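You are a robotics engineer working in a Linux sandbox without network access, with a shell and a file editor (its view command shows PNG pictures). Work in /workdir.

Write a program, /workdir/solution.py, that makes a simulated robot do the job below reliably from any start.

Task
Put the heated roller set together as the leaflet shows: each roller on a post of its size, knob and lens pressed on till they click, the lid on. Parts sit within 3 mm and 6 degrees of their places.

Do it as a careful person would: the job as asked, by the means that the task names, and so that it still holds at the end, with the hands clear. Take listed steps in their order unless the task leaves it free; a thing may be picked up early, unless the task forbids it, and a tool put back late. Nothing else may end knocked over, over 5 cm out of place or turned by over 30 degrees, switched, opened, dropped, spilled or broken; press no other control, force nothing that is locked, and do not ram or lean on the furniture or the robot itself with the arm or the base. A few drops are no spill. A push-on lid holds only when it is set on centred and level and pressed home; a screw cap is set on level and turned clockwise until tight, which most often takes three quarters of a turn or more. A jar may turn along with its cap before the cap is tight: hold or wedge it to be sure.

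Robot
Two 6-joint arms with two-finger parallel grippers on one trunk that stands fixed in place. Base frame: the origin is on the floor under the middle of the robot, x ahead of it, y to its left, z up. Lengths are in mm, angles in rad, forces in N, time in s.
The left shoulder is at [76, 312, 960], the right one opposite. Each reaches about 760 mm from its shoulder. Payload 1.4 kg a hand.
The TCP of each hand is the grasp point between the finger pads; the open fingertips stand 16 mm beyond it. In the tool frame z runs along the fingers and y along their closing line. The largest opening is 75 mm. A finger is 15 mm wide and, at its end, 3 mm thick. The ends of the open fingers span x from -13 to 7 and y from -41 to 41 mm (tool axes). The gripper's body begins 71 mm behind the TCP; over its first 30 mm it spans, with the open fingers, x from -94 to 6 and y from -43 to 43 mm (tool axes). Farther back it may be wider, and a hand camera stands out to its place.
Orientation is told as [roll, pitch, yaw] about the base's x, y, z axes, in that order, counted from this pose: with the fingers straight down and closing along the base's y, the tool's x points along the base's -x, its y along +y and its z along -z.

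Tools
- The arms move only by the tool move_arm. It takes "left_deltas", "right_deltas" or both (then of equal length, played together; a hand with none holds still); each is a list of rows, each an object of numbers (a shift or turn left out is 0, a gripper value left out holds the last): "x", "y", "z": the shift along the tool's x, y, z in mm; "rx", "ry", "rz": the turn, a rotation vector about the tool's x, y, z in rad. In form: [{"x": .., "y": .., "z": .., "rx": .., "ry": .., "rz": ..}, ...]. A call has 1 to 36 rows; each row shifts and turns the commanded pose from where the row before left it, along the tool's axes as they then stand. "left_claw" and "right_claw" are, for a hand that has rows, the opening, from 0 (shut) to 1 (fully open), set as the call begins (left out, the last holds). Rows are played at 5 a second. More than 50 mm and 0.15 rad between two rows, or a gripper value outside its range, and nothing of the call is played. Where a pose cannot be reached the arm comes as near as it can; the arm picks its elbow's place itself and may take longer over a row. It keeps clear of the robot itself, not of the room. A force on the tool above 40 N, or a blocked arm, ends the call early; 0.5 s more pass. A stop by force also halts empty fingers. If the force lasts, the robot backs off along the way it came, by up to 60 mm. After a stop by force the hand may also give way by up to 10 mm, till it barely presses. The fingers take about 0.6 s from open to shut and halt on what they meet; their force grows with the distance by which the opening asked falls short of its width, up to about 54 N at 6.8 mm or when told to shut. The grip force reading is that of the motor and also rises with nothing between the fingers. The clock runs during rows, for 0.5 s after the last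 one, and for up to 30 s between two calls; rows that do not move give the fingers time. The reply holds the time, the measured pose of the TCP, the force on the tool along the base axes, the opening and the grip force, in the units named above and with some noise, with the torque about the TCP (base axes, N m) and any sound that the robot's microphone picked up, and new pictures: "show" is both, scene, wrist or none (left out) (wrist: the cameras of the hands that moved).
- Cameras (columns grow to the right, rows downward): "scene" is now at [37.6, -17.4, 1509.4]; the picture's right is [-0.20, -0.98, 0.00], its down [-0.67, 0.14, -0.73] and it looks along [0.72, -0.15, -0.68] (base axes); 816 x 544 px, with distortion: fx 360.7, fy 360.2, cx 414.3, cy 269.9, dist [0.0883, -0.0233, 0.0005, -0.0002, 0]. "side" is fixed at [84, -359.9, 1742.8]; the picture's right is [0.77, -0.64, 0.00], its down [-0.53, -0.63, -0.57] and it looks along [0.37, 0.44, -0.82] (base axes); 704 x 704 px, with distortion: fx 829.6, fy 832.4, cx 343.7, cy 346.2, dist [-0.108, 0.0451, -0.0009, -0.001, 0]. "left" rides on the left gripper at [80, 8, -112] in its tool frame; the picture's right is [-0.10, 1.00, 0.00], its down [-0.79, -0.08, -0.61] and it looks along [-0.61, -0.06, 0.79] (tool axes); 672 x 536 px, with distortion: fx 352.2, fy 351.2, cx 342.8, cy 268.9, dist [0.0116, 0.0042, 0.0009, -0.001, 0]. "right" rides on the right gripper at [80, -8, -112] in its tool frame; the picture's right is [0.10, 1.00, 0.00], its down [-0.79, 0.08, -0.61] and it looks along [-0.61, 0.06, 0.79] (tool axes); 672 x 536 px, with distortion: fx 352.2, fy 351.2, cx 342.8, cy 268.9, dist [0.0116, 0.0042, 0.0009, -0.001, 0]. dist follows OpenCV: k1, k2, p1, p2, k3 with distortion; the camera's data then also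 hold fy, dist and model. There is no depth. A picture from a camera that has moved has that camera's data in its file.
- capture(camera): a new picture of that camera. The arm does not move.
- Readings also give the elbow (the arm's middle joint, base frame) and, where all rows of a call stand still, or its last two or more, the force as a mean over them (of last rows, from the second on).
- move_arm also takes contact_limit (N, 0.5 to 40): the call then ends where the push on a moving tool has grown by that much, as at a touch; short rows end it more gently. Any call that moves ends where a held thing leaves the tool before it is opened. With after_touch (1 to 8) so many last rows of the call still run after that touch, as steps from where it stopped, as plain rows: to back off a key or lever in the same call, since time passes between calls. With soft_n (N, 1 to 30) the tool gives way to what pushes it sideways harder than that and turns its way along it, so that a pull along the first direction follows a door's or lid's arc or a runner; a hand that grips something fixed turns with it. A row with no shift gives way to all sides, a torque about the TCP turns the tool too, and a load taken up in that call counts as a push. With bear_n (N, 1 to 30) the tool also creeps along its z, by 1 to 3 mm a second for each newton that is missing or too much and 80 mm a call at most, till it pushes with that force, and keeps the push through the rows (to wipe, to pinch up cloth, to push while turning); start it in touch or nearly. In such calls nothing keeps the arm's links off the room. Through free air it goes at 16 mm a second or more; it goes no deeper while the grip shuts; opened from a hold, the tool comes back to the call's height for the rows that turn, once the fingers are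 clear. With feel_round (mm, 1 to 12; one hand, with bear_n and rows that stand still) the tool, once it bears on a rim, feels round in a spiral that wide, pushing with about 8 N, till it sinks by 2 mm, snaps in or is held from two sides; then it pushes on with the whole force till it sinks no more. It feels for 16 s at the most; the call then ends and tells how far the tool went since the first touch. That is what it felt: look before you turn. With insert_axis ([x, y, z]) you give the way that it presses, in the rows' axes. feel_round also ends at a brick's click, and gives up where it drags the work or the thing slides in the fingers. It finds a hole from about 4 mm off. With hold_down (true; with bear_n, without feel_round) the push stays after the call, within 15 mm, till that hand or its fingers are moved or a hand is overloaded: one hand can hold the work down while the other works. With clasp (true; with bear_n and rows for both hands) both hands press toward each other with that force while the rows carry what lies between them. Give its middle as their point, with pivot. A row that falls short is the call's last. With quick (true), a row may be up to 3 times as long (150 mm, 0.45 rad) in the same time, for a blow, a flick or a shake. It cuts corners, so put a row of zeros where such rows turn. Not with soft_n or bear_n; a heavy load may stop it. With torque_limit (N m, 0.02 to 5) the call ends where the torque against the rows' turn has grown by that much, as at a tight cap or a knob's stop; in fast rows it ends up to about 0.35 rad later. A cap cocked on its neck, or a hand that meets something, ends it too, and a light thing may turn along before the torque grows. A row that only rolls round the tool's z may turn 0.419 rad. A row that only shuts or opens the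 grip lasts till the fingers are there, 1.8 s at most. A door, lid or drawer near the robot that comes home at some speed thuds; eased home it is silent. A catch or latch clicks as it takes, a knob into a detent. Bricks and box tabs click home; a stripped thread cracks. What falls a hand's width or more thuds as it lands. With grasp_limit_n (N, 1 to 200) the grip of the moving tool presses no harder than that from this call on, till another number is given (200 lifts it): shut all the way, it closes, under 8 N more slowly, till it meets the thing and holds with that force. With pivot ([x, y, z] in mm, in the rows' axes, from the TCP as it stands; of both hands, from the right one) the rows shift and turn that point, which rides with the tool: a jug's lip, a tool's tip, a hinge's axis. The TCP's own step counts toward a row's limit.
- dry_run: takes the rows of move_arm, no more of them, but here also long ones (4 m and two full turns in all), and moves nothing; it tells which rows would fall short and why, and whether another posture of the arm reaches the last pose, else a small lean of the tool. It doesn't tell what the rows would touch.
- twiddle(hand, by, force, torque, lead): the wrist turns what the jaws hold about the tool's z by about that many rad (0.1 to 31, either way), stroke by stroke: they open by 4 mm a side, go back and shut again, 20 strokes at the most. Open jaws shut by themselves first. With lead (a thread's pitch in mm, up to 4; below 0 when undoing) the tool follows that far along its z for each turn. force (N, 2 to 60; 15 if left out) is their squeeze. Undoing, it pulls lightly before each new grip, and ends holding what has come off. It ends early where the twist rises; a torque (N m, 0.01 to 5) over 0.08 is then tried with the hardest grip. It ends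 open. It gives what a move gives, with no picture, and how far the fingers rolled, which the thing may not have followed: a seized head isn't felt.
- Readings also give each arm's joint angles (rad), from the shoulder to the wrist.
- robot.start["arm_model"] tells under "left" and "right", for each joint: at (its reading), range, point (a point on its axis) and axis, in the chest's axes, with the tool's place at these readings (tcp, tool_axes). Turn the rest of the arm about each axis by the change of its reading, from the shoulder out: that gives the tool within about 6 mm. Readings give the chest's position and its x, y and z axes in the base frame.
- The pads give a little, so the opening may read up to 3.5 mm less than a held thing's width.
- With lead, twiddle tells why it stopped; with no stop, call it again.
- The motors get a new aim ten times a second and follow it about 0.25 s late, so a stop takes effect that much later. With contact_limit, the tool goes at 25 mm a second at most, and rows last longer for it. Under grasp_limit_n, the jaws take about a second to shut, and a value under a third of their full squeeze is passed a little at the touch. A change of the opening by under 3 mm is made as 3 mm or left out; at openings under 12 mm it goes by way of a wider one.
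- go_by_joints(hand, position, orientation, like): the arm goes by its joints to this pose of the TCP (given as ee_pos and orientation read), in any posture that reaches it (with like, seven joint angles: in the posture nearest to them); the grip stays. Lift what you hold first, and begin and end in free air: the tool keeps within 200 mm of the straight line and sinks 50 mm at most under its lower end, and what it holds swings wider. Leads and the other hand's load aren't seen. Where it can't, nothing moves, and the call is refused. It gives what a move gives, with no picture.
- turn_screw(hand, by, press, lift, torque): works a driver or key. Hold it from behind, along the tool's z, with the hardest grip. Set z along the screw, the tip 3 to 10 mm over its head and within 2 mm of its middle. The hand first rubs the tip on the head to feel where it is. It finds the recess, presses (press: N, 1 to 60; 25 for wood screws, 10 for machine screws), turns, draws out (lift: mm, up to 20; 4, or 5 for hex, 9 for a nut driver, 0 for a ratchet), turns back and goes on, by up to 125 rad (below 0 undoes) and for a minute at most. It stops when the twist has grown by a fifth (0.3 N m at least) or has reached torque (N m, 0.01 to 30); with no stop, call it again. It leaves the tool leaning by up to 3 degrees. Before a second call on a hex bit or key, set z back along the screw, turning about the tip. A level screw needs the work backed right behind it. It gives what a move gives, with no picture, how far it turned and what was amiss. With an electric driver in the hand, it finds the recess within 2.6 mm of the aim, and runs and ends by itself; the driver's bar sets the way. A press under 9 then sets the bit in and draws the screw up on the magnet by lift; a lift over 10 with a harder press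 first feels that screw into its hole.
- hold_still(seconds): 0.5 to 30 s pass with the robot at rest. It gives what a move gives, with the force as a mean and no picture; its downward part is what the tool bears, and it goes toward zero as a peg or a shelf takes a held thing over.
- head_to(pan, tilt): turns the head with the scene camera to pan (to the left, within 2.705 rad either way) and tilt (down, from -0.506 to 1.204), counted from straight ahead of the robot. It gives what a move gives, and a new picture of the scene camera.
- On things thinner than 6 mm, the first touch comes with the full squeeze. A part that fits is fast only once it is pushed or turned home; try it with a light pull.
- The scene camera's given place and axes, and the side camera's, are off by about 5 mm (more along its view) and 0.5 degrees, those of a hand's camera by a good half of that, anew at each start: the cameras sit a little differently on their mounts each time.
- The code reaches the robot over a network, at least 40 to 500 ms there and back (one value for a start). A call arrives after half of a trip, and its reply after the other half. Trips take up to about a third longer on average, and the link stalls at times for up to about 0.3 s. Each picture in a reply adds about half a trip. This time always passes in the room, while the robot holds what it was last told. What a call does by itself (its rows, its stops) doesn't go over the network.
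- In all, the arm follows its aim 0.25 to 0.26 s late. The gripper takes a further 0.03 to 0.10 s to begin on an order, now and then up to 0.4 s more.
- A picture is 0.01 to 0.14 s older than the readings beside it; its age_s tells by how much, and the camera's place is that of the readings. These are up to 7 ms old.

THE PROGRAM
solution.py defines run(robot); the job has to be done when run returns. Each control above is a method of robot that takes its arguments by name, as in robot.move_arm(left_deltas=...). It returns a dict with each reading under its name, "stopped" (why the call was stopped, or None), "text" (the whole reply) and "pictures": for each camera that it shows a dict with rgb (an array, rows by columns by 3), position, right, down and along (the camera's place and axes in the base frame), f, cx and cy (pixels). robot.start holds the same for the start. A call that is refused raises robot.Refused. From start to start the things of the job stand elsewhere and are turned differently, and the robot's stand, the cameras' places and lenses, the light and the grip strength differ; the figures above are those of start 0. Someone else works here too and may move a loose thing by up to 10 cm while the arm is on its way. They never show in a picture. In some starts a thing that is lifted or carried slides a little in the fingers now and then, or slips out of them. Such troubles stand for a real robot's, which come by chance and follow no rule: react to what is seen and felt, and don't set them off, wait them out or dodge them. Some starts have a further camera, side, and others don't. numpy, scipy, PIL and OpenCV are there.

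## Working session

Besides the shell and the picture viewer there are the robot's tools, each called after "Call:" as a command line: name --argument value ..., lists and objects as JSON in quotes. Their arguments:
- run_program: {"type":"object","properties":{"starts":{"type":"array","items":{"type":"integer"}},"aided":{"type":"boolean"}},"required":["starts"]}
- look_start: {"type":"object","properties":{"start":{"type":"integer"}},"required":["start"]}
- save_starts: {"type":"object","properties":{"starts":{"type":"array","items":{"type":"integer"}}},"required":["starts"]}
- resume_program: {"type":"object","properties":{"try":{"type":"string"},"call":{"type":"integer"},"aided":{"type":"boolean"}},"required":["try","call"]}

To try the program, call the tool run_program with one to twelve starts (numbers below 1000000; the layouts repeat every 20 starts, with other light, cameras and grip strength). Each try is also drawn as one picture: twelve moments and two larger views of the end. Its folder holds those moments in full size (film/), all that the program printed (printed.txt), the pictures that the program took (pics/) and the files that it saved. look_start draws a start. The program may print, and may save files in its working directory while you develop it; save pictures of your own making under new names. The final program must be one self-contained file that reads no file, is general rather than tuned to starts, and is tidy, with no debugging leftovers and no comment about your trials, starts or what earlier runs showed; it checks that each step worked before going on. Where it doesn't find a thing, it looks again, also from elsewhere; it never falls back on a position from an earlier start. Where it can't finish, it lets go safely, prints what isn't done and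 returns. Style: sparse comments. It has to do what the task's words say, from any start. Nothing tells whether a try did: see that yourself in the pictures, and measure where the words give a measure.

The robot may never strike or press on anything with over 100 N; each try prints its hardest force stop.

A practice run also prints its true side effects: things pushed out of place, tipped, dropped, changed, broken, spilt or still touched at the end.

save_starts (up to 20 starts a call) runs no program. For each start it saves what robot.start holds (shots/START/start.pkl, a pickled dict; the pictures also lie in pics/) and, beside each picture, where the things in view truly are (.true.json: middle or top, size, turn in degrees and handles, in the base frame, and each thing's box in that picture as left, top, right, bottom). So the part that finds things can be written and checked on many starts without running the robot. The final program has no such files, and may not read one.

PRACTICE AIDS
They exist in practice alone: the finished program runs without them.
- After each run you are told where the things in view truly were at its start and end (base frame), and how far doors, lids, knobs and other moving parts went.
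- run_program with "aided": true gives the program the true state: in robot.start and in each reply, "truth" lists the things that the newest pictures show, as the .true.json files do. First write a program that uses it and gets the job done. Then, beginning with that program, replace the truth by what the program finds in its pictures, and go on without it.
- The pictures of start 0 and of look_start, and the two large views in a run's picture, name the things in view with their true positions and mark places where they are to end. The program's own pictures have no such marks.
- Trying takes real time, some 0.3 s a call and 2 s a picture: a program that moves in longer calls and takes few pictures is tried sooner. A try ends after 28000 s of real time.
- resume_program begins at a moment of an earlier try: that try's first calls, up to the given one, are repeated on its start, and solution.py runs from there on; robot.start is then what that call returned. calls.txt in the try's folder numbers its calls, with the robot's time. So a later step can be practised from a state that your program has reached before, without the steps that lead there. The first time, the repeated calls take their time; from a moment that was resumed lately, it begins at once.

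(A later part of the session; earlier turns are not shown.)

```bash
cd /workdir; cat src/e_world.py src/f_bench.py
```

```text
class Frame:
    """A pose T on a parent frame, or on a base that the robot reports; with solids it is a thing."""

    def __init__(self, world, parent=None, T=np.eye(4), doubt=0., solids=(), name=''):
        self.parent, self.T, self.solids, self.name = parent, T, solids, name
        self.base = np.eye(4)
        self.known = True
        self.casts = []
        self.slot = slice(len(world.cov), len(world.cov) + 6)
        world.frames.append(self)
        world.cov = np.pad(world.cov, (0, 6))
        world.loosen(self, doubt)

    @property
    def pose(self):
        return (self.parent.pose if self.parent else self.base) @ self.T

    @property
    def at(self):
        return self.pose[:3, 3]


def spread(shift, angle):
    """Standard deviations for a frame; each may be one number or three, and angles are in degrees."""
    return np.r_[np.ones(3) * shift, np.ones(3) * angle * DEG]


class World:
    """Keeps all frames in one Kalman filter and fits them to the outlines in pictures."""

    def __init__(self):
        self.frames, self.cov = [], np.zeros((0, 0))
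        self.seen = {}

    def things(self):
        return [frame for frame in self.frames if frame.solids and frame.known]

    def loosen(self, frame, doubt):
        self.cov[frame.slot, frame.slot] += np.eye(6) * np.square(doubt)

    def put(self, frame, parent, T, doubt):
        frame.parent, frame.T, frame.known = parent, T, True
        self.cov[frame.slot] = self.cov[:, frame.slot] = 0
        self.loosen(frame, doubt)

    def relative(self, frame, other):
        """How the filter's state moves a frame against another, in the first one's axes."""
        A = np.zeros((6, len(self.cov)))
        back = inv(frame.pose)
        for link, sign in ((frame, 1), (other, -1)):
            while link:
                A[:, link.slot] += sign * adjoint(back @ link.pose)
                link = link.parent
        return A

    def doubt(self, frame, other):
        A = self.relative(frame, other)
        return np.sqrt(np.maximum(np.diag(A @ self.cov @ A.T), 0))

    def attach(self, frame, parent):
        F = np.eye(len(self.cov))
        F[frame.slot] = self.relative(frame, parent)
        self.cov = F @ self.cov @ F.T
        frame.parent, frame.T = parent, inv(parent.pose if parent else np.eye(4)) @ frame.pose

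    def tell(self, frame, parent, T, doubt):
        """Takes in that a frame lies about at T on another."""
        error = inv(parent.pose @ T) @ frame.pose
        A = self.relative(frame, parent)
        gain = self.cov @ A.T @ np.linalg.inv(A @ self.cov @ A.T + np.diag(np.square(doubt)))
        self.step([each.T for each in self.frames], -gain @ numbers(error))
        self.cov = self.cov - gain @ A @ self.cov

    def follow(self, frame, source, A):
        """Moves a frame by A times the six numbers of another."""
        change = A @ numbers(source.T)
        frame.T = frame.T @ pose(change[:3], turn(change[3:]))
        self.cov[frame.slot] += A @ self.cov[source.slot]
        self.cov[:, frame.slot] += self.cov[:, source.slot] @ A.T

    def step(self, poses, change):
        for frame, T in zip(self.frames, poses):
            frame.T = T @ pose(change[frame.slot][:3], turn(change[frame.slot][3:]))

    def save(self):
        return [(frame.parent, frame.T, frame.known) for frame in self.frames], self.cov.copy()

    def restore(self, saved):
        for frame, state in zip(self.frames, saved[0]):
            frame.parent, frame.T, frame.known = state
        self.cov = saved[1].copy()

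    def gradients(self, view, edges, things):
        """How far each edge moves across itself, in pixels, when its thing moves in its own axes."""
        camera = view.camera.pose
        local = place(inv(camera), edges.points)
        across = edges.normals * view.focal / local[:, 2:]
        pull = np.c_[across, -(across * local[:, :2]).sum(1) / local[:, 2]] @ camera[:3, :3].T
        T = np.array([thing.pose for thing in things])[edges.owner]
        return np.hstack([np.einsum('ni,nij->nj', v, T[:, :3, :3])
                          for v in (pull, np.cross(edges.points - T[:, :3, 3], pull))])

    def fit(self, view, skip=()):
        """Draws the frames towards the picture, first by colour from afar and then by all edges."""
        things = [thing for thing in self.things() if thing not in skip]
        poses, change = [frame.T for frame in self.frames], np.zeros(len(self.cov))
        floor = np.diag(spread(.25, .2) ** 2)
        cov = self.cov
        for limit in (22, 13, 8, 5, 3, 2):
            edges = Edges(view, things, skip, 7 if limit > 3 else 4)
            if not len(edges.points):
                break
            links = [self.relative(thing, view.camera) for thing in things]
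            J = self.gradients(view, edges, things)
            prior = np.array([A @ self.cov @ A.T for A in links])[edges.owner]
            reach = np.minimum(2 + 3.5 * np.sqrt(np.einsum('ni,nij,nj->n', J, prior, J)), limit)
            if limit > 5 and reach.max() < limit * .7:
                continue
            offset, score = view.seek(edges, reach)
            score *= (score > .1) * (~np.isin(edges.colours, FAINT) | (reach < 5.5))
            A = np.vstack([links[k] for k in np.unique(edges.owner)])
            first = change
            for _ in range(4):
                H, pull = np.zeros((len(A), len(A))), np.zeros(len(A))
                for n, k in enumerate(np.unique(edges.owner)):
                    these, rows = edges.owner == k, slice(6 * n, 6 * n + 6)
                    miss = offset[these] - J[these] @ (links[k] @ (change - first))
                    weight = score[these] / (1 + (4 * miss / reach[these]) ** 2) / (reach[these] / 3) ** 2
                    own = J[these].T @ (J[these] * weight[:, None])
                    cap = np.linalg.inv(np.eye(6) + own @ floor)
                    H[rows, rows], pull[rows] = cap @ own, cap @ (J[these].T @ (weight * miss))
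                gain = self.cov @ A.T @ np.linalg.inv(np.eye(len(A)) + H @ A @ self.cov @ A.T)
                change = gain @ (pull + H @ A @ change)
            self.step(poses, change)
            cov = self.cov - gain @ H @ A @ self.cov
        self.cov = (cov + cov.T) / 2
        self.seen = self.match(view, things, skip)

    def match(self, view, things, others):
        """For each thing: how many of its telling edges are in view, and the share that is found in place."""
        edges = Edges(view, things, others).telling()
        if not len(edges.points):
            return {}
        offset, score = view.seek(edges, np.full(len(edges.points), 2.5))
        found = (score > .1) & (abs(offset) < np.maximum(1.2, .5 * edges.scale))
        return {things[k]: ((edges.owner == k).sum(), found[edges.owner == k].mean()) for k in np.unique(edges.owner)}

    def tally(self, things):
        """How many edges of these things the last picture should show, and the share of them that it did."""
        count, share = np.reshape([self.seen.get(thing, (0, 0)) for thing in things], (-1, 2)).T
        return count.sum(), count @ share / max(count.sum(), 1)

    def missing(self):
        return [thing for thing, (count, share) in self.seen.items() if count >= 14 and share < .3]


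class Hand(Arm):
    """An arm with the frames of its tool, camera and fingers as they truly lie. The wrist's frame holds
    what the six joints' offsets and the mount make of the reading, the tool's the rest of the error."""
    REST = spread(2.5, .5)

    def __init__(self, robot, side, world):
        self.world = world
        self.offsets, self.effect = Frame(world, doubt=vec(.8, 1, 1.2, 2, 2, 3) * DEG), 0
        self.wrist = Frame(world, doubt=spread(4, 1))
        self.tool = Frame(world, self.wrist, doubt=self.REST)
        self.fingers = [Frame(world, self.tool, solids=finger_shape(way)) for way in (-1, 1)]
        super().__init__(robot, side)
        mount = inv(self.reading) @ camera_pose(robot.start['pictures'][side])
        self.camera = Frame(world, self.tool, mount, spread(2.5, .3))
        self.pieces = [*self.fingers, Frame(world, self.tool, solids=palm_shape())]
        shapes = [piece.solids for piece in self.pieces]
        self.skins = [np.vstack([solid.skin(step) for solid, step in zip(solids, steps)]) for solids, steps in zip(
            [*shapes[:2], shapes[2] + camera_shape(*mount[:3, 3])], [(5, 10, 16), (5, 10, 16), (16, 25, 10, 14)])]
        self.looked, self.load = self.reading, None
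        self.outward = np.sign(self.pivots[1][1])
        self.home = pose(self.pivots[1] * (1, 1, 0) + (210, 50 * self.outward, 1010), tool_axes(10 * DEG, 0))

    def read(self, reply):
        super().read(reply)
        self.wrist.base = self.reading
        for finger, way in zip(self.fingers, (-1, 1)):
            finger.T = pose((0, way * self.opening / 2, 0))

    def play(self, *arguments, **options):
        reply = super().play(*arguments, **options)
        if self.load and not self.grips(self.load):
            part, self.load = self.load, None
            self.world.attach(part, None)
            part.known = False
            raise Trouble(f'the {part.name} has slipped out')
        return reply

    def grips(self, part):
        return part.width - 5.5 < self.opening < part.width + 3

    def points(self, opening):
        return np.vstack([skin + (0, way * opening / 2, 0) for skin, way in zip(self.skins, (-1, 1, 0))])

    def aim(self, T):
        """The reading at which the tool truly lies at T."""
        return T @ inv(self.tool.pose) @ self.reading

    def drift(self):
        """Carries the tool's error over to a new posture. On the way its load may have slid down."""
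        far, angle = apart(self.reading, self.looked)
        way, world = far + 200 * angle, self.world
        effect = np.kron(np.eye(2), self.reading[:3, :3].T) @ self.forward(self.q)[1]
        world.follow(self.wrist, self.offsets, effect - self.effect)
        kept = np.exp(-(way / 300) ** 2)
        world.follow(self.tool, self.tool, (kept - 1) * np.eye(6))
        world.loosen(self.tool, self.REST * np.sqrt(1 - kept ** 2) + spread(.3, .07) * min(way + .1, 16) ** .5)
        if self.load:
            world.loosen(self.load, spread(UP * min(far / 40, 3), 0))
        self.looked, self.effect = self.reading, effect


class Part(Frame):
    """grip: the height on the part, and how far along the pads it lies. stops: the heights over its seat at
    which it is lined up, to within play; the last lies 5 mm over the edge that it has to pass."""

    def __init__(self, world, name, solids, seat, width, grip, stops, play, clicks=False):
        super().__init__(world, solids=solids, name=name)
        self.seat, self.width, self.grip, self.stops, self.play = seat, width, grip, stops, play
        self.clicks = clicks
        self.known = self.offered = self.done = False
        corners = np.vstack([solid.corners for solid in solids])
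        self.height, self.half = corners[:, 2].max(), abs(corners[:, :2]).max(0)
        self.round = abs(self.half[0] - self.half[1]) < 1
        self.wide = min(width + 22, 75)
        self.on_side = pose((-self.height / 2, 0, self.half[0]), turn((0, np.pi / 2, 0)))
        self.skin = np.vstack([solid.skin(max(6, solid.radius / 8)) for solid in solids])

    def spins(self, T):
        """Whether at T it is the same from all sides."""
        return self.round and not lies(T)


def grid(span, step):
    line = np.arange(-(span // step), span // step + 1) * step
    return np.stack(np.meshgrid(line, line, [0.]), -1).reshape(-1, 3)


class Bench:
    """What stands where, as the cameras tell it."""

    def __init__(self, robot):
        self.robot = robot
        world = self.world = World()
        self.hands = self.left, self.right = [Hand(robot, side, world) for side in ('left', 'right')]
        self.table = Frame(world)
        self.heater = Frame(world, solids=heater_shape(), name='heater')
        self.heater.known = False
        self.parts = [Part(world, size + ' roller', roller_shape(size), vec(x, SIZES[size][6], DECK),
                           2 * SIZES[size][1], (54, 2), [POST + 5], 2) for size in SIZES for x in POST_ROWS]
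        self.parts += [Part(world, 'pin cup', cup_shape(), CUP_RING, 38, (38, 6), [14], 1.4),
                       Part(world, 'lens', lens_shape(), SOCKET, 13.5, (13, 12), [11], .9, True),
                       Part(world, 'knob', knob_shape(), SHAFT, 25.5, (12, 10), [15], 1, True),
                       Part(world, 'lid', lid_shape(), LID_SEAT, 69, (84, 10), [72, RIM + 7], 1.3)]
        self.failures = []
        self.random = np.random.default_rng(0)

    def seat(self, part):
        return self.heater.pose @ pose(part.seat)

    def unseen(self, view):
        return [piece for hand in self.hands if hand.camera is not view.camera for piece in hand.pieces]

    def take_in(self, view):
        """Fits all to a picture. If it fits poorly, the camera or the heater may lie farther off than thought."""
        world, skip = self.world, self.unseen(view)
        start = world.save()
        world.fit(view, skip)
        found = lambda: np.prod(world.tally(world.things()))
        for change, group, least, poor, good in ((self.turn_camera, self.obstacles(), 14, .7, .45),
                                                 (self.jolt_camera, self.obstacles(), 70, .3, .6),
                                                 (self.move_heater, self.assembly(), 70, .3, .6)):
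            count, share = world.tally(group)
            if count >= least and share < poor:
                first, before, seen = world.save(), found(), world.seen
                world.restore(start)
                change(view)
                changed = world.save()
                world.fit(view, skip)
                if found() > before + 7 + .06 * count and world.tally(group)[1] > good:
                    print('     took', change.__name__, round(before), round(found()))  #dev
                    start = changed
                else:
                    world.restore(first)
                    world.seen = seen
        gone, seen = world.missing(), world.seen
        if gone:
            world.restore(start)
            world.fit(view, skip + gone)
            world.seen = {**seen, **world.seen}

    def scatter(self, view, things, T, doubt):
        """The move, in the axes T, that lays the things' colours best on the picture."""
        edges = Edges(view, things, [thing for thing in self.world.things() if thing not in things], 9).telling()
        best = np.eye(4)
        for scale, depth in ((2.5, 5), (.6, 3), (.2, 2)) * (len(edges.points) > 5):
            steps = self.random.uniform(-scale, scale, (1200, 6)) * doubt
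            moves = np.tile(np.eye(4), (len(steps), 1, 1))
            moves[1:, :3, 3], moves[1:, :3, :3] = steps[1:, :3], Rotation.from_rotvec(steps[1:, 3:]).as_matrix()
            best = best @ moves[view.likeness(edges, T @ best @ moves @ inv(T), depth).argmax()]
        return best

    def turn_camera(self, view):
        tool, world, cov = view.camera.parent, self.world, self.world.cov
        move = self.scatter(view, self.obstacles(), tool.pose, world.doubt(tool, self.heater) + spread(1.5, .5))
        world.tell(tool, self.heater, inv(self.heater.pose) @ tool.pose @ inv(move), spread(.1, .01))
        world.cov = cov

    def jolt_camera(self, view):
        self.world.loosen(view.camera.parent, spread(7, 1.5))
        self.turn_camera(view)

    def move_heater(self, view):
        self.heater.T = self.heater.T @ self.scatter(view, self.assembly(), self.heater.pose, spread((40, 40, 0), UP * 4))
        self.world.loosen(self.heater, spread((5, 5, 0), UP * 3))

    def obstacles(self, but=None):
        return [thing for thing in self.world.things() if thing.parent in (self.table, self.heater) and thing is not but]

    def assembly(self):
        return [thing for thing in self.obstacles() if self.heater in (thing, thing.parent)]

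    def find_heater(self, view):
        """Two of its ring marks give a guess at its place and height; the fit tells which guess holds."""
        world, eye = self.world, view.camera.at
        rings = [(size[0], vec(x, size[6], DECK), size[5] - 3) for size in SIZES.values() for x in POST_ROWS]
        rays = {colour: [ray / -ray[2] for ray in view.blobs(colour) if ray[2] < -.1] for colour, _, _ in rings}
        guesses = []
        for (one, a, _), (other, b, _) in itertools.combinations(rings, 2):
            for ra, rb in itertools.product(rays[one], rays[other]):
                drop = norm(b - a) / (norm(rb - ra) + 1e-9)
                if one != other and 90 < drop < 600:
                    T = upright((0, 0, 0), np.arctan2(*(rb - ra)[1::-1]) - np.arctan2(*(b - a)[1::-1]))
                    guesses.append(shifted(T, eye + drop * ra - place(T, a)))
        if not guesses:
            return False
        guesses, score = np.array(guesses), 0
        around = np.array([turn(UP * k * np.pi / 4)[0] for k in range(8)])
        for colour, middle, radius in rings:
            for kind, r, weight in ((colour, radius, 1), ('white', radius + 10, .25)):
                points = np.einsum('mij,nj->mni', guesses[:, :3, :3], middle + r * around) + guesses[:, None, :3, 3]
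                share = view.sample(cv2.GaussianBlur(view.share(kind), (0, 0), 2), view.project(points))
                score = score + weight * np.sqrt(share.mean(1))
        saved, best = world.save(), (.55, None)
        for T in guesses[np.argsort(-score)[:6]]:
            world.put(self.table, None, T, spread(40, UP * 10))
            world.put(self.heater, self.table, np.eye(4), 0)
            world.fit(view, self.unseen(view))
            count, share = world.seen.get(self.heater, (0, 0))
            if count > 40 and share > best[0]:
                best = share, world.save()
            world.restore(saved)
            if best[0] > .8:
                break
        world.restore(best[1] or saved)
        return self.heater.known

    def guesses(self, part, view, stance, yaws):
        """Places on the table or the heater where a part's colour fits in this stance, the best first."""
        eye, others, found = view.camera.at, self.obstacles(part), []
        depth, middle = max(2.5, part.half[0] / 10), place(stance, UP * part.height / 2)[2]
        rays = view.blobs(part.solids[0].colour) if part.round else view.blobs('violet', 200)
        for ray, (ground, level) in itertools.product(rays, ((self.table, 0), (self.heater, DECK))):
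            foot = eye + ray * (ground.at[2] + level + middle - eye[2]) / ray[2] - UP * middle
            if ray[2] > -.1 or not self.within_reach(foot):
                continue
            shifts = grid(1.4 * middle + 6, depth * 1.2)
            if level:
                shifts = shifts[self.gap(foot + shifts - UP * 6, [self.heater]) < 0]
            shifts = shifts[self.gap(foot + shifts + UP * (8 + part.half[0] * bool(level)), others) > part.half[0] - 4]
            moves = np.tile(np.eye(4), (len(shifts), 1, 1))
            moves[:, :3, 3] = shifts
            for yaw in yaws if len(moves) else ():
                part.parent, part.T = None, upright(foot, yaw * DEG) @ stance
                edges = Edges(view, [part], spacing=5 if part.round else 10).telling()
                if len(edges.points) > 5:
                    score = view.likeness(edges, moves, depth) / max(len(edges.points), .7 * edges.whole)
                    found.append((score.max(), ground, inv(ground.pose) @ shifted(part.T, shifts[score.argmax()])))
        return [guess[1:] for guess in sorted(found, key=lambda guess: -guess[0]) if guess[0] > .2]

    def tries(self, part, view, fallen):
        """Where to try a part, and with what doubt: in its seat, standing elsewhere, and lying either way round."""
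        if part.offered:
            yield self.heater, pose(part.seat), spread(1, 1.5)
        for ground, T in self.guesses(part, view, np.eye(4), [0] if part.round else np.arange(-90, 90, 7.5))[:4]:
            yield ground, T, spread((5, 5, .5), 0 if part.round else UP * 6)
        if fallen and part.round:
            for ground, T in self.guesses(part, view, part.on_side, range(0, 360, 15))[:3]:
                for flip in (np.eye(4), pose(UP * part.height, np.diag([1, -1, -1]))):
                    yield ground, T @ flip, spread((.5, 4, 4), (8, 0, 0))

    def find(self, part, view, fallen=False):
        """Looks for a part. Edges that it takes from its twin don't count, and if it lies, an end has to show."""
        world, best = self.world, (0, None, self.world.seen)
        saved, others = world.save(), [thing for thing in world.things() if thing is not part]
        twins = [thing for thing in others if thing.name == part.name]
        twins_found = lambda *more: sum(np.prod(seen) for seen in world.match(view, twins, [*others, *more]).values())
        before = twins_found()
        for ground, T, doubt in self.tries(part, view, fallen):
            world.put(part, ground, T, doubt)
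            world.fit(view, others)
            count, share = world.tally([part])
            share = (count * share + twins_found(part) - before) / max(count, .4 * Edges(view, [part]).whole + 1)
            sideways = lies(T) and abs(unit(place(inv(part.pose), view.camera.at) - UP * part.height / 2)[2]) < .4
            print('      try', part.name, part.at, lies(T) and round(heading(part.pose) / DEG), count, round(share, 2)) if fallen else 0  #dev
            if count >= 10 and share > .6 and count * (share - .5) > best[0] and not sideways:
                best = count * (share - .5), world.save(), {**best[2], **world.seen}
                if share > .8 and not lies(T):
                    break
            world.restore(saved)
        world.restore(best[1] or saved)
        world.seen = best[2]
        return best[1] is not None

    def within_reach(self, point):
        return min(norm(point - hand.pivots[1]) for hand in self.hands) < 790

    def gap(self, points, things):
        """About how far each point is from the nearest of the things."""
        gaps = np.full(len(points), 60.)
        for thing in things:
            local = place(inv(thing.pose), points)
            for solid in thing.solids:
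                near = np.linalg.norm(local - solid.middle, axis=1) < solid.radius + 60
                gaps[near] = np.minimum(gaps[near], solid.gap(local[near]))
        return gaps
```

```bash
cd /workdir; cat src/g_moves.py
```

```text
class Mover(Bench):
    """Looking, and moving a hand without touching anything. Poses here are the true ones."""

    def look(self, hand):
        reply = hand.play([], 1, show='wrist')
        for each in self.hands:
            each.read(reply)
            each.drift()
        view = View(reply['pictures'][hand.side], hand.camera)
        if self.heater.known:
            self.take_in(view)
            self.notice(view)
            dev_look(self, hand, view, reply)  #dev
        return view

    def notice(self, view):
        """Finds anew what has been moved on the table, if the rest of the picture fits."""
        gone = [part for part in self.world.missing() if part in self.parts and part.parent is self.table]
        count, share = self.world.tally([thing for thing in self.obstacles() if thing not in gone])
        for part in gone if count > 40 and share > .6 else ():
            before = part.at  #dev
            self.find(part, view)
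            print('     notice', part.name, part.at - before)  #dev

    def sees(self, thing, least=.35):
        count, share = self.world.tally([thing])
        return count * share >= 8 and share >= least

    def gaps(self, hand, T, opening, but=None):
        """The room between the hand at T and the table, and each thing on it."""
        points = place(T, hand.points(opening))
        return vec(points[:, 2].min() - self.table.at[2] + 3, *[self.gap(points, [thing]).min() for thing in self.obstacles(but)])

    def hidden(self, hand, T, part, foot):
        """How far other parts reach into the sight of a part at foot, for the hand at T."""
        line = np.linspace(place(T, hand.camera.T[:3, 3]), foot + UP * 10, 25)
        others = [thing for thing in self.obstacles(part) if thing is not self.heater]
        return max(part.half[0] - self.gap(line, others).min(), 0) * part.round

    def safe_height(self, hand, goal):
        """How high the tool has to pass on its way to the goal."""
        points = hand.points(hand.opening)
        if hand.load:
            points = np.vstack([points, place(hand.load.T, hand.load.skin)])
        first, height = hand.tool.pose, -np.inf
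        boxes = [place(thing.pose, solid.corners) for thing in self.obstacles() for solid in thing.solids]
        boxes = [(box.min(0) - 15, box.max(0) + 15) for box in boxes]
        for share in np.linspace(0, 1, int(apart(first, goal)[0] / 25) + 3):
            T = between(first, goal, share)
            cloud = place(T, points)
            for low, high in boxes:
                over = ((cloud[:, :2] > low[:2]) & (cloud[:, :2] < high[:2])).all(1)
                if over.any():
                    height = max(height, T[2, 3] + high[2] + 3 - cloud[over, 2].min())
        return height

    def travel(self, hand, goal, **options):
        """Up, across and down; by way of the hand's home if it has to turn far."""
        if goal is not hand.home and apart(hand.tool.pose, goal)[1] > 85 * DEG:
            self.travel(hand, hand.home)
        height = self.safe_height(hand, goal)
        ways = [shifted(T, UP * (height - T[2, 3])) for T in (hand.tool.pose, goal) if T[2, 3] < height - 1]
        hand.move(*[hand.aim(T) for T in (*ways, goal)], **options)

    def rise(self, hand, height):
        hand.move(shifted(hand.reading, UP * height), step=10)

    def other(self, hand):
        return self.hands[hand is self.left]

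    def park(self, hand):
        if apart(hand.tool.pose, hand.home)[0] > 60:
            self.travel(hand, hand.home)

    def vantage(self, hand, point, distance, slope, aside, clear=4 * DEG):
        """The tool's pose from which its camera sees the point so far clear of the fingers; None if out of reach."""
        azimuth = hand.bearing(point) + aside
        R = tool_axes(max(58 * DEG + clear - slope, 0), azimuth)
        for far in distance + np.arange(0, 130, 20):
            eye = point - far * vec(np.cos(slope) * np.cos(azimuth), np.cos(slope) * np.sin(azimuth), -np.sin(slope))
            T = pose(eye - R @ hand.camera.T[:3, 3], R)
            if hand.bend(hand.aim(T)) > .8 and self.gaps(hand, T, 75).min() > 25 and T[2, 3] > self.table.at[2] + 125:
                return T

    def lookouts(self, part=None, foot=None):
        """Hands and poses to look from: first those with the best sight of a part's place, then all over the bench."""
        if part and self.within_reach(foot):
            views = [(hand, self.vantage(hand, foot + UP * 25, 270, slope * DEG, aside * DEG))
                     for slope, aside in ((45, 0), (45, 25), (45, -25), (35, 0), (35, 40), (35, -40))
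                     for hand in sorted(self.hands, key=lambda hand: norm(hand.pivots[1] - foot))]
            yield from sorted((view for view in views if view[1] is not None), key=lambda view: self.hidden(*view, part, foot))[:4]
        for x, y, lean, azimuth in ((370, 130, 24, -12), (270, 130, 0, -12), (350, 400, 24, 20), (450, 130, 35, -25)):
            for hand in self.hands:
                yield hand, pose((x, y * hand.outward, 1010), tool_axes(lean * DEG, azimuth * DEG * hand.outward))

    def visit(self, hand, T):
        self.park(self.other(hand))
        self.travel(hand, T, **hand.claw(75))
        return self.look(hand)

    def close_in(self, hand, frame, goal, within, twist=None):
        """Brings a frame that rides with the hand to its goal, going by the readings."""
        for step in range(5):
            miss, angle = goal() - frame.at, twist and twist()
            miss[2] *= abs(miss[2]) > 1.5 * within + .5
            if max(norm(miss), 90 * abs(angle or 0)) < within or norm(miss) > 6 and step > 2:
                break
            if norm(miss) > 6:
                hand.move(upright(frame.at + miss, angle or 0) @ pose(-frame.at) @ hand.reading, step=8)
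            else:
                hand.nudge(frame.at, miss, angle)

    def align(self, hand, eye, frame, goal, within, twist=None):
        """Looks and corrects till a frame that rides with the hand stands over its goal."""
        for left in range(5, -1, -1):
            miss = goal() - frame.at
            print('    align', -miss, twist and round(twist() / DEG, 1))  #dev
            if max(norm(miss[:2]), 90 * abs(twist()) if twist else 0) < within * (1 if left > 2 else 1.7):
                return
            if left:
                self.close_in(hand, frame, goal, within * .8, twist)
                self.look(eye)
        raise Trouble(f'the {hand.side} hand could not be lined up')


# How a hand may lean against a part's axis. With the first ones the part can stand, with the others only lie.
LEANS = np.r_[16:61:4, 75, 90, 105, 120, 132, -48, -60, -75, -90, -105, -120] * DEG
STANDING = abs(LEANS - 38 * DEG) < 25 * DEG
HANDLING = 2.5  # what it costs to take a part up once more


class Planner(Mover):
    """Chooses the hand for a part and how it leans. A part keeps its lean in the hand from start to end."""

    def tilt(self, T, lean):
        return lean - np.sign(lean) * np.pi / 2 * lies(T)

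    def hold(self, part, T, lean, azimuth):
        """The tool's pose with the pads round the part at T."""
        R = tool_axes(self.tilt(T, lean), azimuth if part.spins(T) else azimuth + half_turn(heading(T) - azimuth))
        height = part.grip[0] if lean in LEANS[STANDING] else part.height / 2
        depth = max(part.grip[1], (19 - part.half[0]) * lies(T))
        return pose(place(T, UP * height) - R[:, 2] * depth, R)

    def asides(self, part, T, lean, straight):
        """How far aside from the straight way a hand may come to the part at T."""
        if lies(T):
            return [2 * half_turn((heading(T) + np.pi * (lean < 0) - straight) / 2)] * int(abs(lean) > 45 * DEG)
        if lean not in LEANS[STANDING]:
            return []
        return vec(0, 10, -10, 20, -20, 30, -30, 45, -45, 60, -60) * DEG if part.round else [half_turn(heading(T) - straight)]

    def holds(self, hand, part, T, opening):
        """For each lean: what the best hold on the part at T costs, and its azimuth."""
        straight = hand.bearing(T[:3, 3])
        table = np.full((len(LEANS), 2), np.inf)
        for row, lean in zip(table, LEANS):
            for aside in self.asides(part, T, lean, straight):
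                goal = self.hold(part, T, lean, straight + aside)
                if abs(aside) >= row[0]:
                    break
                bend = min(hand.bend(hand.aim(shifted(goal, UP * z))) for z in (0, max(part.stops[0], 50)))
                if not bend:
                    if aside == 0:
                        break
                    continue
                gaps = self.gaps(hand, goal, opening, part)
                cost = abs(aside) + 3 * max(.95 - bend, 0) + .04 * (np.maximum(8 - gaps, 0) ** 2).sum()
                cost += .1 * self.hidden(hand, shifted(goal, UP * part.stops[0]), part, T[:3, 3])
                if gaps.min() > 0 and cost < row[0]:
                    row[:] = cost, straight + aside
        table[:, 0] += 2 * (self.tilt(T, LEANS) - 24 * DEG) ** 2
        for failed, lean in self.failures:
            table[:, 0] += .6 * (failed is hand) * (abs(LEANS - lean) < 6 * DEG)
        return table

    def spots(self, part, *hands, beyond=-12):
        """Free places on the table, among those where things have stood; the handiest first."""
        hull = ConvexHull(self.footprints)
        points = grid(400, 15) + (*self.footprints.mean(0), self.table.at[2])
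        points = points[(points[:, :2] @ hull.equations[:, :2].T + hull.equations[:, 2]).max(1) < beyond]
        foot = part.skin[part.skin[:, 2] < 3] + UP * 10
        for point in sorted(points, key=lambda point: sum(norm(point - hand.pivots[1]) ** 2 for hand in hands)):
            T = upright(point, np.mean([hand.bearing(point) for hand in (hands[0], *hands)]))
            if self.gap(place(T, foot), self.obstacles(part)).min() > (35 if part.round else 15):
                yield T

    def beds(self, part, *hands):
        """Places to lay a fallen part on: crosswise before one hand, which can then raise it, or in line for both."""
        for spot in itertools.islice(self.spots(part, *hands, beyond=30), 0, 12, 5):
            for aside in (0, 180) if hands[1:] else (-105, -90, 90, 105):
                yield spot @ pose(R=turn(UP * aside * DEG)) @ part.on_side

    def plan(self, part):
        """The first leg of the best way to the seat: the lean, the azimuths at both ends, the hand, and the
        spot if the leg ends on the table."""
        places = [part.pose, self.seat(part)]
        holds = lambda T, opening=part.wide: [self.holds(hand, part, T, opening) for hand in self.hands]
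        table = np.array([holds(places[0]), holds(places[1], min(part.width + 7, 75))])
        taker = self.hands[table[1, :, :, 0].min(1).argmin()]
        giver = self.hands[table[0, :, :, 0][:, STANDING].min(1).argmin()]
        stages = [[], itertools.islice(self.spots(part, taker, giver), 0, 18, 3)]
        if lies(part.pose) and table[0].min() < np.inf:
            stages += [self.beds(part, *hands) for hands in ([self.left], [self.right], self.hands)]
        for stage, spots in enumerate(stages):
            for spot in spots:
                places, table = places + [spot], np.vstack([table, [holds(spot)]])
            legs = table[:, None, ..., 0] + table[..., 0] + HANDLING
            rest = np.where(np.arange(len(places)) == 1, 0, np.inf)
            for _ in range(4):
                rest = np.minimum(rest, (legs.min((2, 3)) + rest).min(1))
            if rest[0] < (np.inf if stage else table[:2, ..., 0].min((1, 2)).sum() + 2 * HANDLING):
                break
        else:
            raise Trouble(f'no hand can take the {part.name} to its place')
        end, k, lean = np.unravel_index((legs[0] + rest[:, None, None]).argmin(), legs[0].shape)
        print('plan', part.name, self.hands[k].side, round(rest[0], 1), vec(LEANS[lean], *table[[0, end], k, lean, 1]) / DEG, end > 1 and (places[end][:3, 3], round(heading(places[end]) / DEG)))  #dev
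        return LEANS[lean], *table[[0, end], k, lean, 1], self.hands[k], places[end] if end > 1 else None
```

```bash
cd /workdir; cat src/h_job.py; cat src/z_dev.py; cat dev/slide.py dev/drop.py dev/mk.sh
```

```text
class Job(Planner):
    def survey(self):
        """Finds the heater and the parts, and lets each hand see how it truly lies."""
        for count, (hand, T) in enumerate(self.lookouts(), 1):
            view = self.visit(hand, T)
            if self.heater.known or self.find_heater(view):
                for part in self.parts:
                    part.known or self.find(part, view)
                if count >= 2 and all(part.known for part in self.parts):
                    break
        if not self.heater.known:
            raise Trouble('the heater was not found')
        self.footprints = np.vstack([place(thing.pose, thing.solids[0].corners) for thing in self.obstacles()])[:, :2]
        print('found', [(part.name[:3], part.at.round().tolist()) for part in self.parts if part.known], self.heater.at)  #dev

    def search(self, part):
        """Looks for a part from one place after another, till a second view bears out the first."""
        foot = vec(*part.at[:2], self.table.at[2] + DECK * (part.parent is self.heater))
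        for hand, T in self.lookouts(part, foot):
            view = self.visit(hand, T)
            if part.known and part not in self.world.missing():
                break
            part.known = False
            self.find(part, view, fallen=True)
        if not part.known:
            raise Trouble(f'the {part.name} was not found')

    def confirm(self, part, view, planned):
        """Makes sure that a part still stands where the plan has it."""
        if not self.sees(part):
            part.known = False
            self.find(part, view)
        if not part.known or apart(part.pose, planned)[0] > 15:
            raise Trouble(f'the {part.name} is not where it was')

    def pick(self, hand, part, lean, azimuth):
        planned = part.pose
        goal = lambda z=0: shifted(self.hold(part, part.pose, lean, azimuth), UP * z)
        twist = None if part.spins(planned) else lambda: half_turn(heading(part.pose) - heading(hand.tool.pose))
        over = place(planned, part.skin)[:, 2].max() + 24 - goal()[2, 3]
        self.park(self.other(hand))
        self.travel(hand, goal(over + 22), **hand.claw(part.wide))
        self.confirm(part, self.look(hand), planned)
        if self.gaps(hand, goal(), part.wide, part).min() < -2:
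            raise Trouble(f'something is in the way of the {part.name}')
        hand.move(hand.aim(goal(over)), step=10)
        self.confirm(part, self.look(hand), planned)
        self.align(hand, hand, hand.tool, lambda: goal(over)[:3, 3], min((part.wide - part.width) / 2.5 + .1, 6), twist)
        hand.move(hand.aim(goal()), step=8)
        self.close_in(hand, hand.tool, lambda: goal()[:3, 3], min(.8 + part.height / 40, 2), twist)
        print('    grasp miss', hand.tool.at - goal()[:3, 3])  #dev
        if norm(hand.tool.at - goal()[:3, 3]) > 7:
            raise Trouble(f'the fingers do not get round the {part.name}')
        hand.grip(0)
        print('    opening', hand.opening)  #dev
        if not hand.grips(part):
            hand.grip(part.wide)
            raise Trouble(f'the {part.name} is not in the grip')
        self.world.loosen(part, spread((1.2, 1.2, .3), 1))
        self.look(hand)
        self.world.attach(part, hand.tool)
        self.world.loosen(part, spread(.3, .5))
        hand.load = part

    def carry_pose(self, hand, T, azimuth):
        """The tool's pose at which its load is at T."""
        part = hand.load
        R = T[:3, :3] @ part.T[:3, :3].T
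        spin = azimuth - heading(R)
        if not lies(T):
            R = turn(UP * (spin if part.round else spin - half_turn(spin))) @ R
        return pose(T[:3, 3] - R @ part.T[:3, 3], R)

    def touch_down(self, hand, T, azimuth):
        """Tells whether the load has come to rest at T."""
        hand.move(hand.aim(self.carry_pose(hand, shifted(T, -4 * UP), azimuth)), step=6, learn=False)
        hand.push(-5 * UP)
        off = hand.load.at - T[:3, 3]
        print('    down', off, hand.load.pose[:2, 2] * 57, hand.force)  #dev
        return norm(off[:2]) < 5.5 and off[2] < 3.3

    def threaded(self, hand, T, azimuth):
        """Lets a roller down a little way first, so that it bears only lightly if it has missed its post."""
        hand.move(hand.aim(self.carry_pose(hand, shifted(T, UP * (POST - 15)), azimuth)), step=6, learn=False)
        off = hand.load.at - T[:3, 3]
        print('    threaded', off)  #dev
        return norm(off[:2]) < 6 and off[2] < POST - 6

    def line_up(self, hand, eye, T, azimuth):
        """Brings the load to T, just over an edge, and dips it past that edge."""
        part = hand.load
        for z in (6, 0) if part.at[2] > T()[2, 3] + 10 else (0,):
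            hand.move(hand.aim(self.carry_pose(hand, shifted(T(), UP * z), azimuth)), step=8)
        self.close_in(hand, part, lambda: T()[:3, 3], 2.5, self.twist(part))
        self.look(eye)
        count, share = self.world.tally(self.assembly())
        if count >= 14 and share < .25:
            raise Trouble('the heater is not where it was')
        self.align(hand, eye, part, lambda: T()[:3, 3], part.play, self.twist(part))
        hand.nudge(part.at, T()[:3, 3] - UP * 8 - part.at)
        aside = (T()[:3, 3] - part.at) * (1, 1, 0)
        print('    dipped', part.at - T()[:3, 3])  #dev
        if norm(aside) > 1.3 * part.play:
            hand.nudge(part.at, aside)

    def insert(self, hand, eye, azimuth):
        """Lowers the load into its seat; anew and a little nearer or farther if it comes to rest on an edge."""
        part, stops = hand.load, hand.load.stops
        for ahead in (0, 0, 1.5, -1.5, 3, -3):
            at = lambda z: shifted(self.seat(part), turn(UP * azimuth) @ (ahead, 0, z))
            for z in stops:
                self.line_up(hand, eye, lambda: at(z), azimuth)
            stops = stops[-1:]
            if stops[0] < POST or self.threaded(hand, at(0), azimuth):
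                down = self.touch_down(hand, self.seat(part), azimuth)
                if down if part.round else self.centre(hand, eye):
                    return
            hand.relax()
            self.rise(hand, max(at(stops[0])[2, 3] - part.at[2], 0))
            self.world.loosen(part, spread(.7, 1.5))
        raise Trouble(f'the {part.name} does not go in')

    def twist(self, part):
        return None if part.round else lambda: half_turn(heading(self.heater.pose) - heading(part.pose))

    def centre(self, hand, eye):
        """The rim leaves the lid some room, so it is lifted a little, lined up and set down again."""
        lid = hand.load
        corners = lid.solids[0].corners[lid.solids[0].corners[:, 2] < .1]
        for within in (1.3, 1.3, 1.7, 2):
            self.look(eye)
            print('    corners', place(inv(self.seat(lid)) @ lid.pose, corners)[:, 2].max())  #dev
            if place(inv(self.seat(lid)) @ lid.pose, corners)[:, 2].max() > RIM - 1.5:
                break
            if self.seated(lid, within):
                return True
            hand.relax()
            self.align(hand, eye, lid, lambda: place(self.seat(lid), UP * 3), 1, self.twist(lid))
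            hand.nudge(lid.at, place(self.seat(lid), -3 * UP) - lid.at)
        return False

    def watch(self, eye, point):
        """The lid blinds the hand that holds it, so the other one looks on."""
        for aside in (10, 0, -10):
            T = self.vantage(eye, point + UP * 45, 400, 32 * DEG, aside * DEG * -eye.outward, 12 * DEG)
            if T is not None:
                return self.travel(eye, T, **eye.claw(75))
        raise Trouble('the heater cannot be watched')

    def open_up(self, hand, part):
        """Takes the push off, and opens the fingers as far as there is room."""
        hand.relax()
        hand.load = None
        openings = np.linspace(part.wide, min(part.width + 7, 75), 4)
        hand.grip(next((o for o in openings if self.gaps(hand, hand.tool.pose, o, part).min() > 2), openings[-1]))

    def press(self, part):
        """Presses a part home with the shut fingertips. They come down on a slant, so that the part tips
        towards the robot if at all, and rock it upright till it clicks."""
        ways = [(cost + 3 * lean, lean, azimuth, hand) for hand in self.hands
                for lean, (cost, azimuth) in zip(LEANS, self.holds(hand, part, shifted(part.pose, UP * 10), 0))]
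        cost, lean, azimuth, hand = min(ways, key=lambda way: way[0])
        if cost == np.inf:
            raise Trouble(f'no hand can press the {part.name}')
        self.way = hand, lean
        print('plan press', hand.side, lean / DEG, azimuth / DEG)  #dev
        R, ahead = tool_axes(lean, azimuth), turn(UP * azimuth)
        slant = ahead @ (.3, 0, 1)
        goal = lambda z: pose(part.at + UP * part.height + slant * z - R @ (5, 0, 16), R)
        self.park(self.other(hand))
        self.travel(hand, goal(25), **hand.claw(0))
        self.look(hand)
        hand.move(hand.aim(goal(8)), step=8)
        self.close_in(hand, hand.tool, lambda: goal(8)[:3, 3], 2.5)
        self.look(hand)
        self.align(hand, hand, hand.tool, lambda: goal(8)[:3, 3], 1.2)
        for z in (0, -3):
            hand.nudge(hand.tool.at, slant * min(goal(z)[2, 3] - hand.tool.at[2], 0))
        for force in ((0, 0, -5), (-1, 0, -17), (2, 0, -20), (4, 0, -20), (1, 3, -22), (1, -3, -22), (0, 0, -26)):
            if not hand.snapped:
                hand.push(ahead @ force)
                print('    press', -force[2], hand.force, hand.snapped, hand.tool.at - goal(0)[:3, 3])  #dev
        hand.relax()
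        self.rise(hand, 35)
        self.world.loosen(part, spread(1, 2))
        self.check(hand, part)
        if not hand.snapped:
            raise Trouble(f'the {part.name} has not clicked')

    def seated(self, part, within=2.4):
        """The seats of the round parts leave them no room to lie aside, so only the lid has to be centred."""
        T = inv(self.seat(part)) @ part.pose
        off = T[:3, 3]
        print('    seated?', off, T[:2, 2] * 57, round(half_turn(heading(T)) / DEG, 1), self.world.seen.get(part))  #dev
        centred = norm(off[:2]) < 4 if part.round else norm(off[:2]) < within and abs(half_turn(heading(T))) < 3 * DEG
        return centred and abs(off[2]) < 2.7 and T[2, 2] > np.cos(5 * DEG)

    def pass_on(self, hand, part, spot, azimuth):
        """Puts the load down on the table."""
        world, spot = self.world, inv(self.table.pose) @ spot
        self.park(self.other(hand))
        self.travel(hand, self.carry_pose(hand, shifted(self.table.pose @ spot, UP * 18), azimuth))
        self.look(hand)
        self.touch_down(hand, self.table.pose @ spot, azimuth)
        self.open_up(hand, part)
        world.attach(part, self.table)
        world.loosen(part, spread(1, 3))
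        if not lies(spot):
            flat = upright(part.T[:3, 3] * (1, 1, 0), heading(part.T))
            world.tell(part, self.table, flat, spread((99, 99, .3), (.1, .1, 99)))
        self.rise(hand, 40)
        self.look(hand)

    def fit_in(self, hand, part, azimuth):
        world, eye = self.world, hand
        seat = self.seat(part)
        self.travel(hand, self.carry_pose(hand, shifted(seat, UP * (part.stops[0] + 16)), azimuth))
        if not part.round:
            eye = self.other(hand)
            self.watch(eye, seat[:3, 3])
        self.look(eye)
        self.insert(hand, eye, azimuth)
        self.open_up(hand, part)
        world.attach(part, self.heater)
        world.loosen(part, spread(1.5, 2))
        world.loosen(self.heater, spread((.7, .7, 0), UP * .3))
        part.offered = True
        self.rise(hand, 40)
        self.check(eye, part)

    def check(self, eye, part):
        """A part that isn't seen in its seat has to be looked for."""
        view = self.look(eye)
        if not (self.sees(part, .5) and self.seated(part)):
            part.known = False
            self.find(part, view)

    def in_place(self, part):
        return part.known and part.parent is self.heater and self.seated(part)

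    def advance(self, part):
        """One step towards having the part in its place."""
        if not part.known:
            return self.search(part)
        if self.in_place(part):
            return self.press(part)
        lean, here, there, hand, spot = self.plan(part)
        self.way = hand, lean
        self.pick(hand, part, lean, here)
        if spot is None:
            self.fit_in(hand, part, there)
        else:
            self.pass_on(hand, part, spot, there)

    def put_aside(self, hand):
        part = hand.load
        for T in self.spots(part, hand) if self.way[1] in LEANS[STANDING] else self.beds(part, hand):
            goal = self.carry_pose(hand, T, heading(T))
            if hand.bend(hand.aim(goal)) and self.gaps(hand, goal, part.wide).min() > 3:
                return self.pass_on(hand, part, T, heading(T))
        raise Trouble(f'there is no room for the {part.name}')

    def free_hands(self):
        """Puts down what a hand still holds, and lifts the hands clear."""
        for hand in self.hands:
            if hand.load:
                self.put_aside(hand)
            elif self.table.at[2] and self.gaps(hand, hand.tool.pose, hand.opening).min() < 15:
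                self.rise(hand, 45)

    def recover(self, part):
        self.failures.append(self.way)
        self.free_hands()
        if part.known:
            self.visit(*next(self.lookouts(part, self.seat(part)[:3, 3])))

    def finish(self, part):
        self.failures, self.way = [], (None, 0)
        self.left.snapped = self.right.snapped = False
        for _ in range(16):
            try:
                self.advance(part)
            except Trouble as trouble:
                if len(self.failures) > 5:
                    raise
                print(f'Trying again: {trouble}.')
                self.recover(part)
            if self.in_place(part) and (not part.clicks or self.left.snapped or self.right.snapped):
                doubt = spread((.6 * part.play, .6 * part.play, .4), (.5, .5, 99))
                self.world.tell(part, self.heater, upright(part.seat, heading(part.T)), doubt)
                part.done = True
                return
        raise Trouble(f'the {part.name} could not be put in its place')

    def assemble(self):
        self.survey()
        for part in self.parts:
            self.finish(part)


def run(robot):
    job = Job(robot)
    try:
        job.assemble()
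    except (Trouble, robot.Refused) as trouble:
        print(f'Stopped: {trouble}.')
    try:
        job.free_hands()
        for hand in job.hands:
            job.park(hand)
    except (Trouble, robot.Refused) as trouble:
        print(f'The hands could not be cleared: {trouble}.')
    left = [part.name for part in job.parts if not part.done]
    print('Not done: ' + ', '.join(left) + '.' if left else 'The roller set is put together.')




import pickle as _pk, time as _tm, traceback as _tb, builtins as _bi
_out = open('log.txt', 'w')
def print(*a):
    _bi.print(*a, file=_out, flush=True)
    if not str(a[0]).startswith(('  ', 'plan', 'found')): _bi.print(*a)
class _Log:
    def __init__(s, robot):
        s._r = robot; s.start = robot.start; s.Refused = robot.Refused; s.calls = []; s.truth = {}
        s._f = open('calls.pkl', 'wb'); s._put(('start', {}, robot.start))
    def _put(s, x):
        r = dict(x[2]); pics = {}
        for k, p in r.get('pictures', {}).items():
            pics[k] = dict(p, rgb=cv2.imencode('.png', p['rgb'])[1])
        r['pictures'] = pics; _pk.dump((x[0], x[1], r), s._f); s._f.flush()
    def __getattr__(s, n):
        def f(**k):
            r = getattr(s._r, n)(**k); s.calls.append(n); s._put((n, k, r)); s.last = r
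            if r.get('stopped'): print('   #%d STOPPED' % len(s.calls), r['stopped'][:150])
            if r.get('heard'): print('   #%d heard' % len(s.calls), r['heard'])
            return r
        return f
_run = run
def run(robot):
    np.set_printoptions(precision=1, suppress=True, linewidth=200)
    t = _tm.time(); r = _Log(robot)
    try: _run(r)
    except Exception: print(_tb.format_exc())
    print('calls', len(r.calls), 'clock', r.last['clock'], 'real', round(_tm.time() - t), 'cpu', round(_tm.process_time()))


def dev_look(B,H,v,reply):
    n=len(B.robot.calls);rgb=reply['pictures'][H.side if H else 'scene']['rgb']
    im=np.ascontiguousarray(rgb[:,:,::-1]);im=cv2.resize(im,None,fx=1.5,fy=1.5,interpolation=cv2.INTER_CUBIC)
    sk=B.unseen(v);e=Edges(v,[t for t in B.world.things() if t not in sk],sk)
    if len(e.points):
        o,s=v.seek(e,np.full(len(e.points),2.5))
        for u,oo,ss in zip(e.pixels,o,s):cv2.circle(im,tuple(((u+.5)*1.5-.5).round().astype(int).tolist()),1,(0,255,0) if ss>.1 and abs(oo)<1.2 else (0,0,255),-1)
    cv2.imwrite('o%03d.jpg'%n,im)
    F=B.world.frames
    with open('states.pkl','ab') as f:_pk.dump((n,H.side if H else 'scene',[(fr.name,fr.known,fr.pose,F.index(fr.parent) if fr.parent else -1,fr.T,fr.base) for fr in F],B.world.cov.astype('f4'),[h.load and F.index(h.load) for h in B.hands]),f)
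    tr='';T=reply.get('truth') or []
    he=[t for t in T if 'heater' in t['name']]
    if he:B.robot.truth['h']=he[0]
    he=B.robot.truth.get('h')
    for h in B.hands:
        c=[t for t in T if h.load and h.load.name.split()[-1]==t['name'].split()[-1]]
        if c and he:
            p=place(inv(B.heater.pose)@h.load.pose,UP*h.load.height/2);p=place(upright(vec(*he['centre'][:2],748),half_turn((he['yaw']+90)*DEG)),p)
            t=min(c,key=lambda t:norm(p-t['centre']));tr=f" | err {p-t['centre']} tilt {t['tilt']}/{np.arccos(min(1,h.load.pose[2,2]))/DEG:.1f}"
    print('    look #%d'%n,H.side[0] if H else 's',numbers(inv(H.reading)@H.tool.pose)*np.r_[1,1,1,57,57,57],H.tool.T[:3,3],' '.join(f'{t.name[:3]}:{c}/{s:.1f}' for t,(c,s) in B.world.seen.items() if t.name)+tr)


_travel, _SLID = Mover.travel, set()
def _sliding(self, hand, goal, **options):
    part = hand.load
    _travel(self, hand, goal, **options)
    if part and (part, hand) not in _SLID:
        _SLID.add((part, hand))
        g = np.random.default_rng(int(abs(self.robot.start['left_ee_pos'][0]) * 10) + self.parts.index(part))
        c = place(part.T, UP * part.grip[0]); t = g.choice([-8, 8]) * DEG * (1 if part.round else .6)
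        part.T = pose(c, turn((0, t, 0))) @ pose(-c) @ part.T @ pose(UP * (5 if part.height > 30 else 2.5))
        print('  SLIDE', part.name, round(t / DEG))
Mover.travel = _sliding


_travel, _DROPPED, _finish = Mover.travel, set(), Job.finish
DROP = range(10)
def _dropping(self, hand, goal, **options):
    part = hand.load
    if part and part not in _DROPPED and self.parts.index(part) in DROP:
        _DROPPED.add(part)
        g = np.random.default_rng(int(abs(self.robot.start['left_ee_pos'][0]) * 10) + self.parts.index(part))
        h = g.uniform(20, 70); a = g.uniform(0, 2 * np.pi); t = g.uniform(10, 35) * DEG * (1 if part.round else .2)
        self.rise(hand, h)
        c = part.at + UP * part.height / 2
        hand.move(pose(c, turn(vec(np.cos(a), np.sin(a), 0) * t)) @ pose(-c) @ hand.reading)
        print('DROP', part.name, round(h), round(a / DEG), round(t / DEG))
        try: hand.grip(part.wide)
        finally:
            print('  landed', [(x['centre'], x['tilt'], x['yaw']) for x in self.robot.last.get('truth', []) if part.name.split()[-1] == x['name'].split()[-1] and x['name'][:3] in (part.name[:3], 'hea', 'lam', 'rol')])
    return _travel(self, hand, goal, **options)
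Mover.travel = _dropping
def _going_on(self, part):
    try: _finish(self, part)
    except Trouble as t:
        print('GAVE UP', t)
        self.free_hands()
Job.finish = _going_on
#!/bin/sh
cd /workdir; cat src/[a-y]_*.py $1 src/z_dev.py > solution.py; python3 -m py_compile solution.py
```

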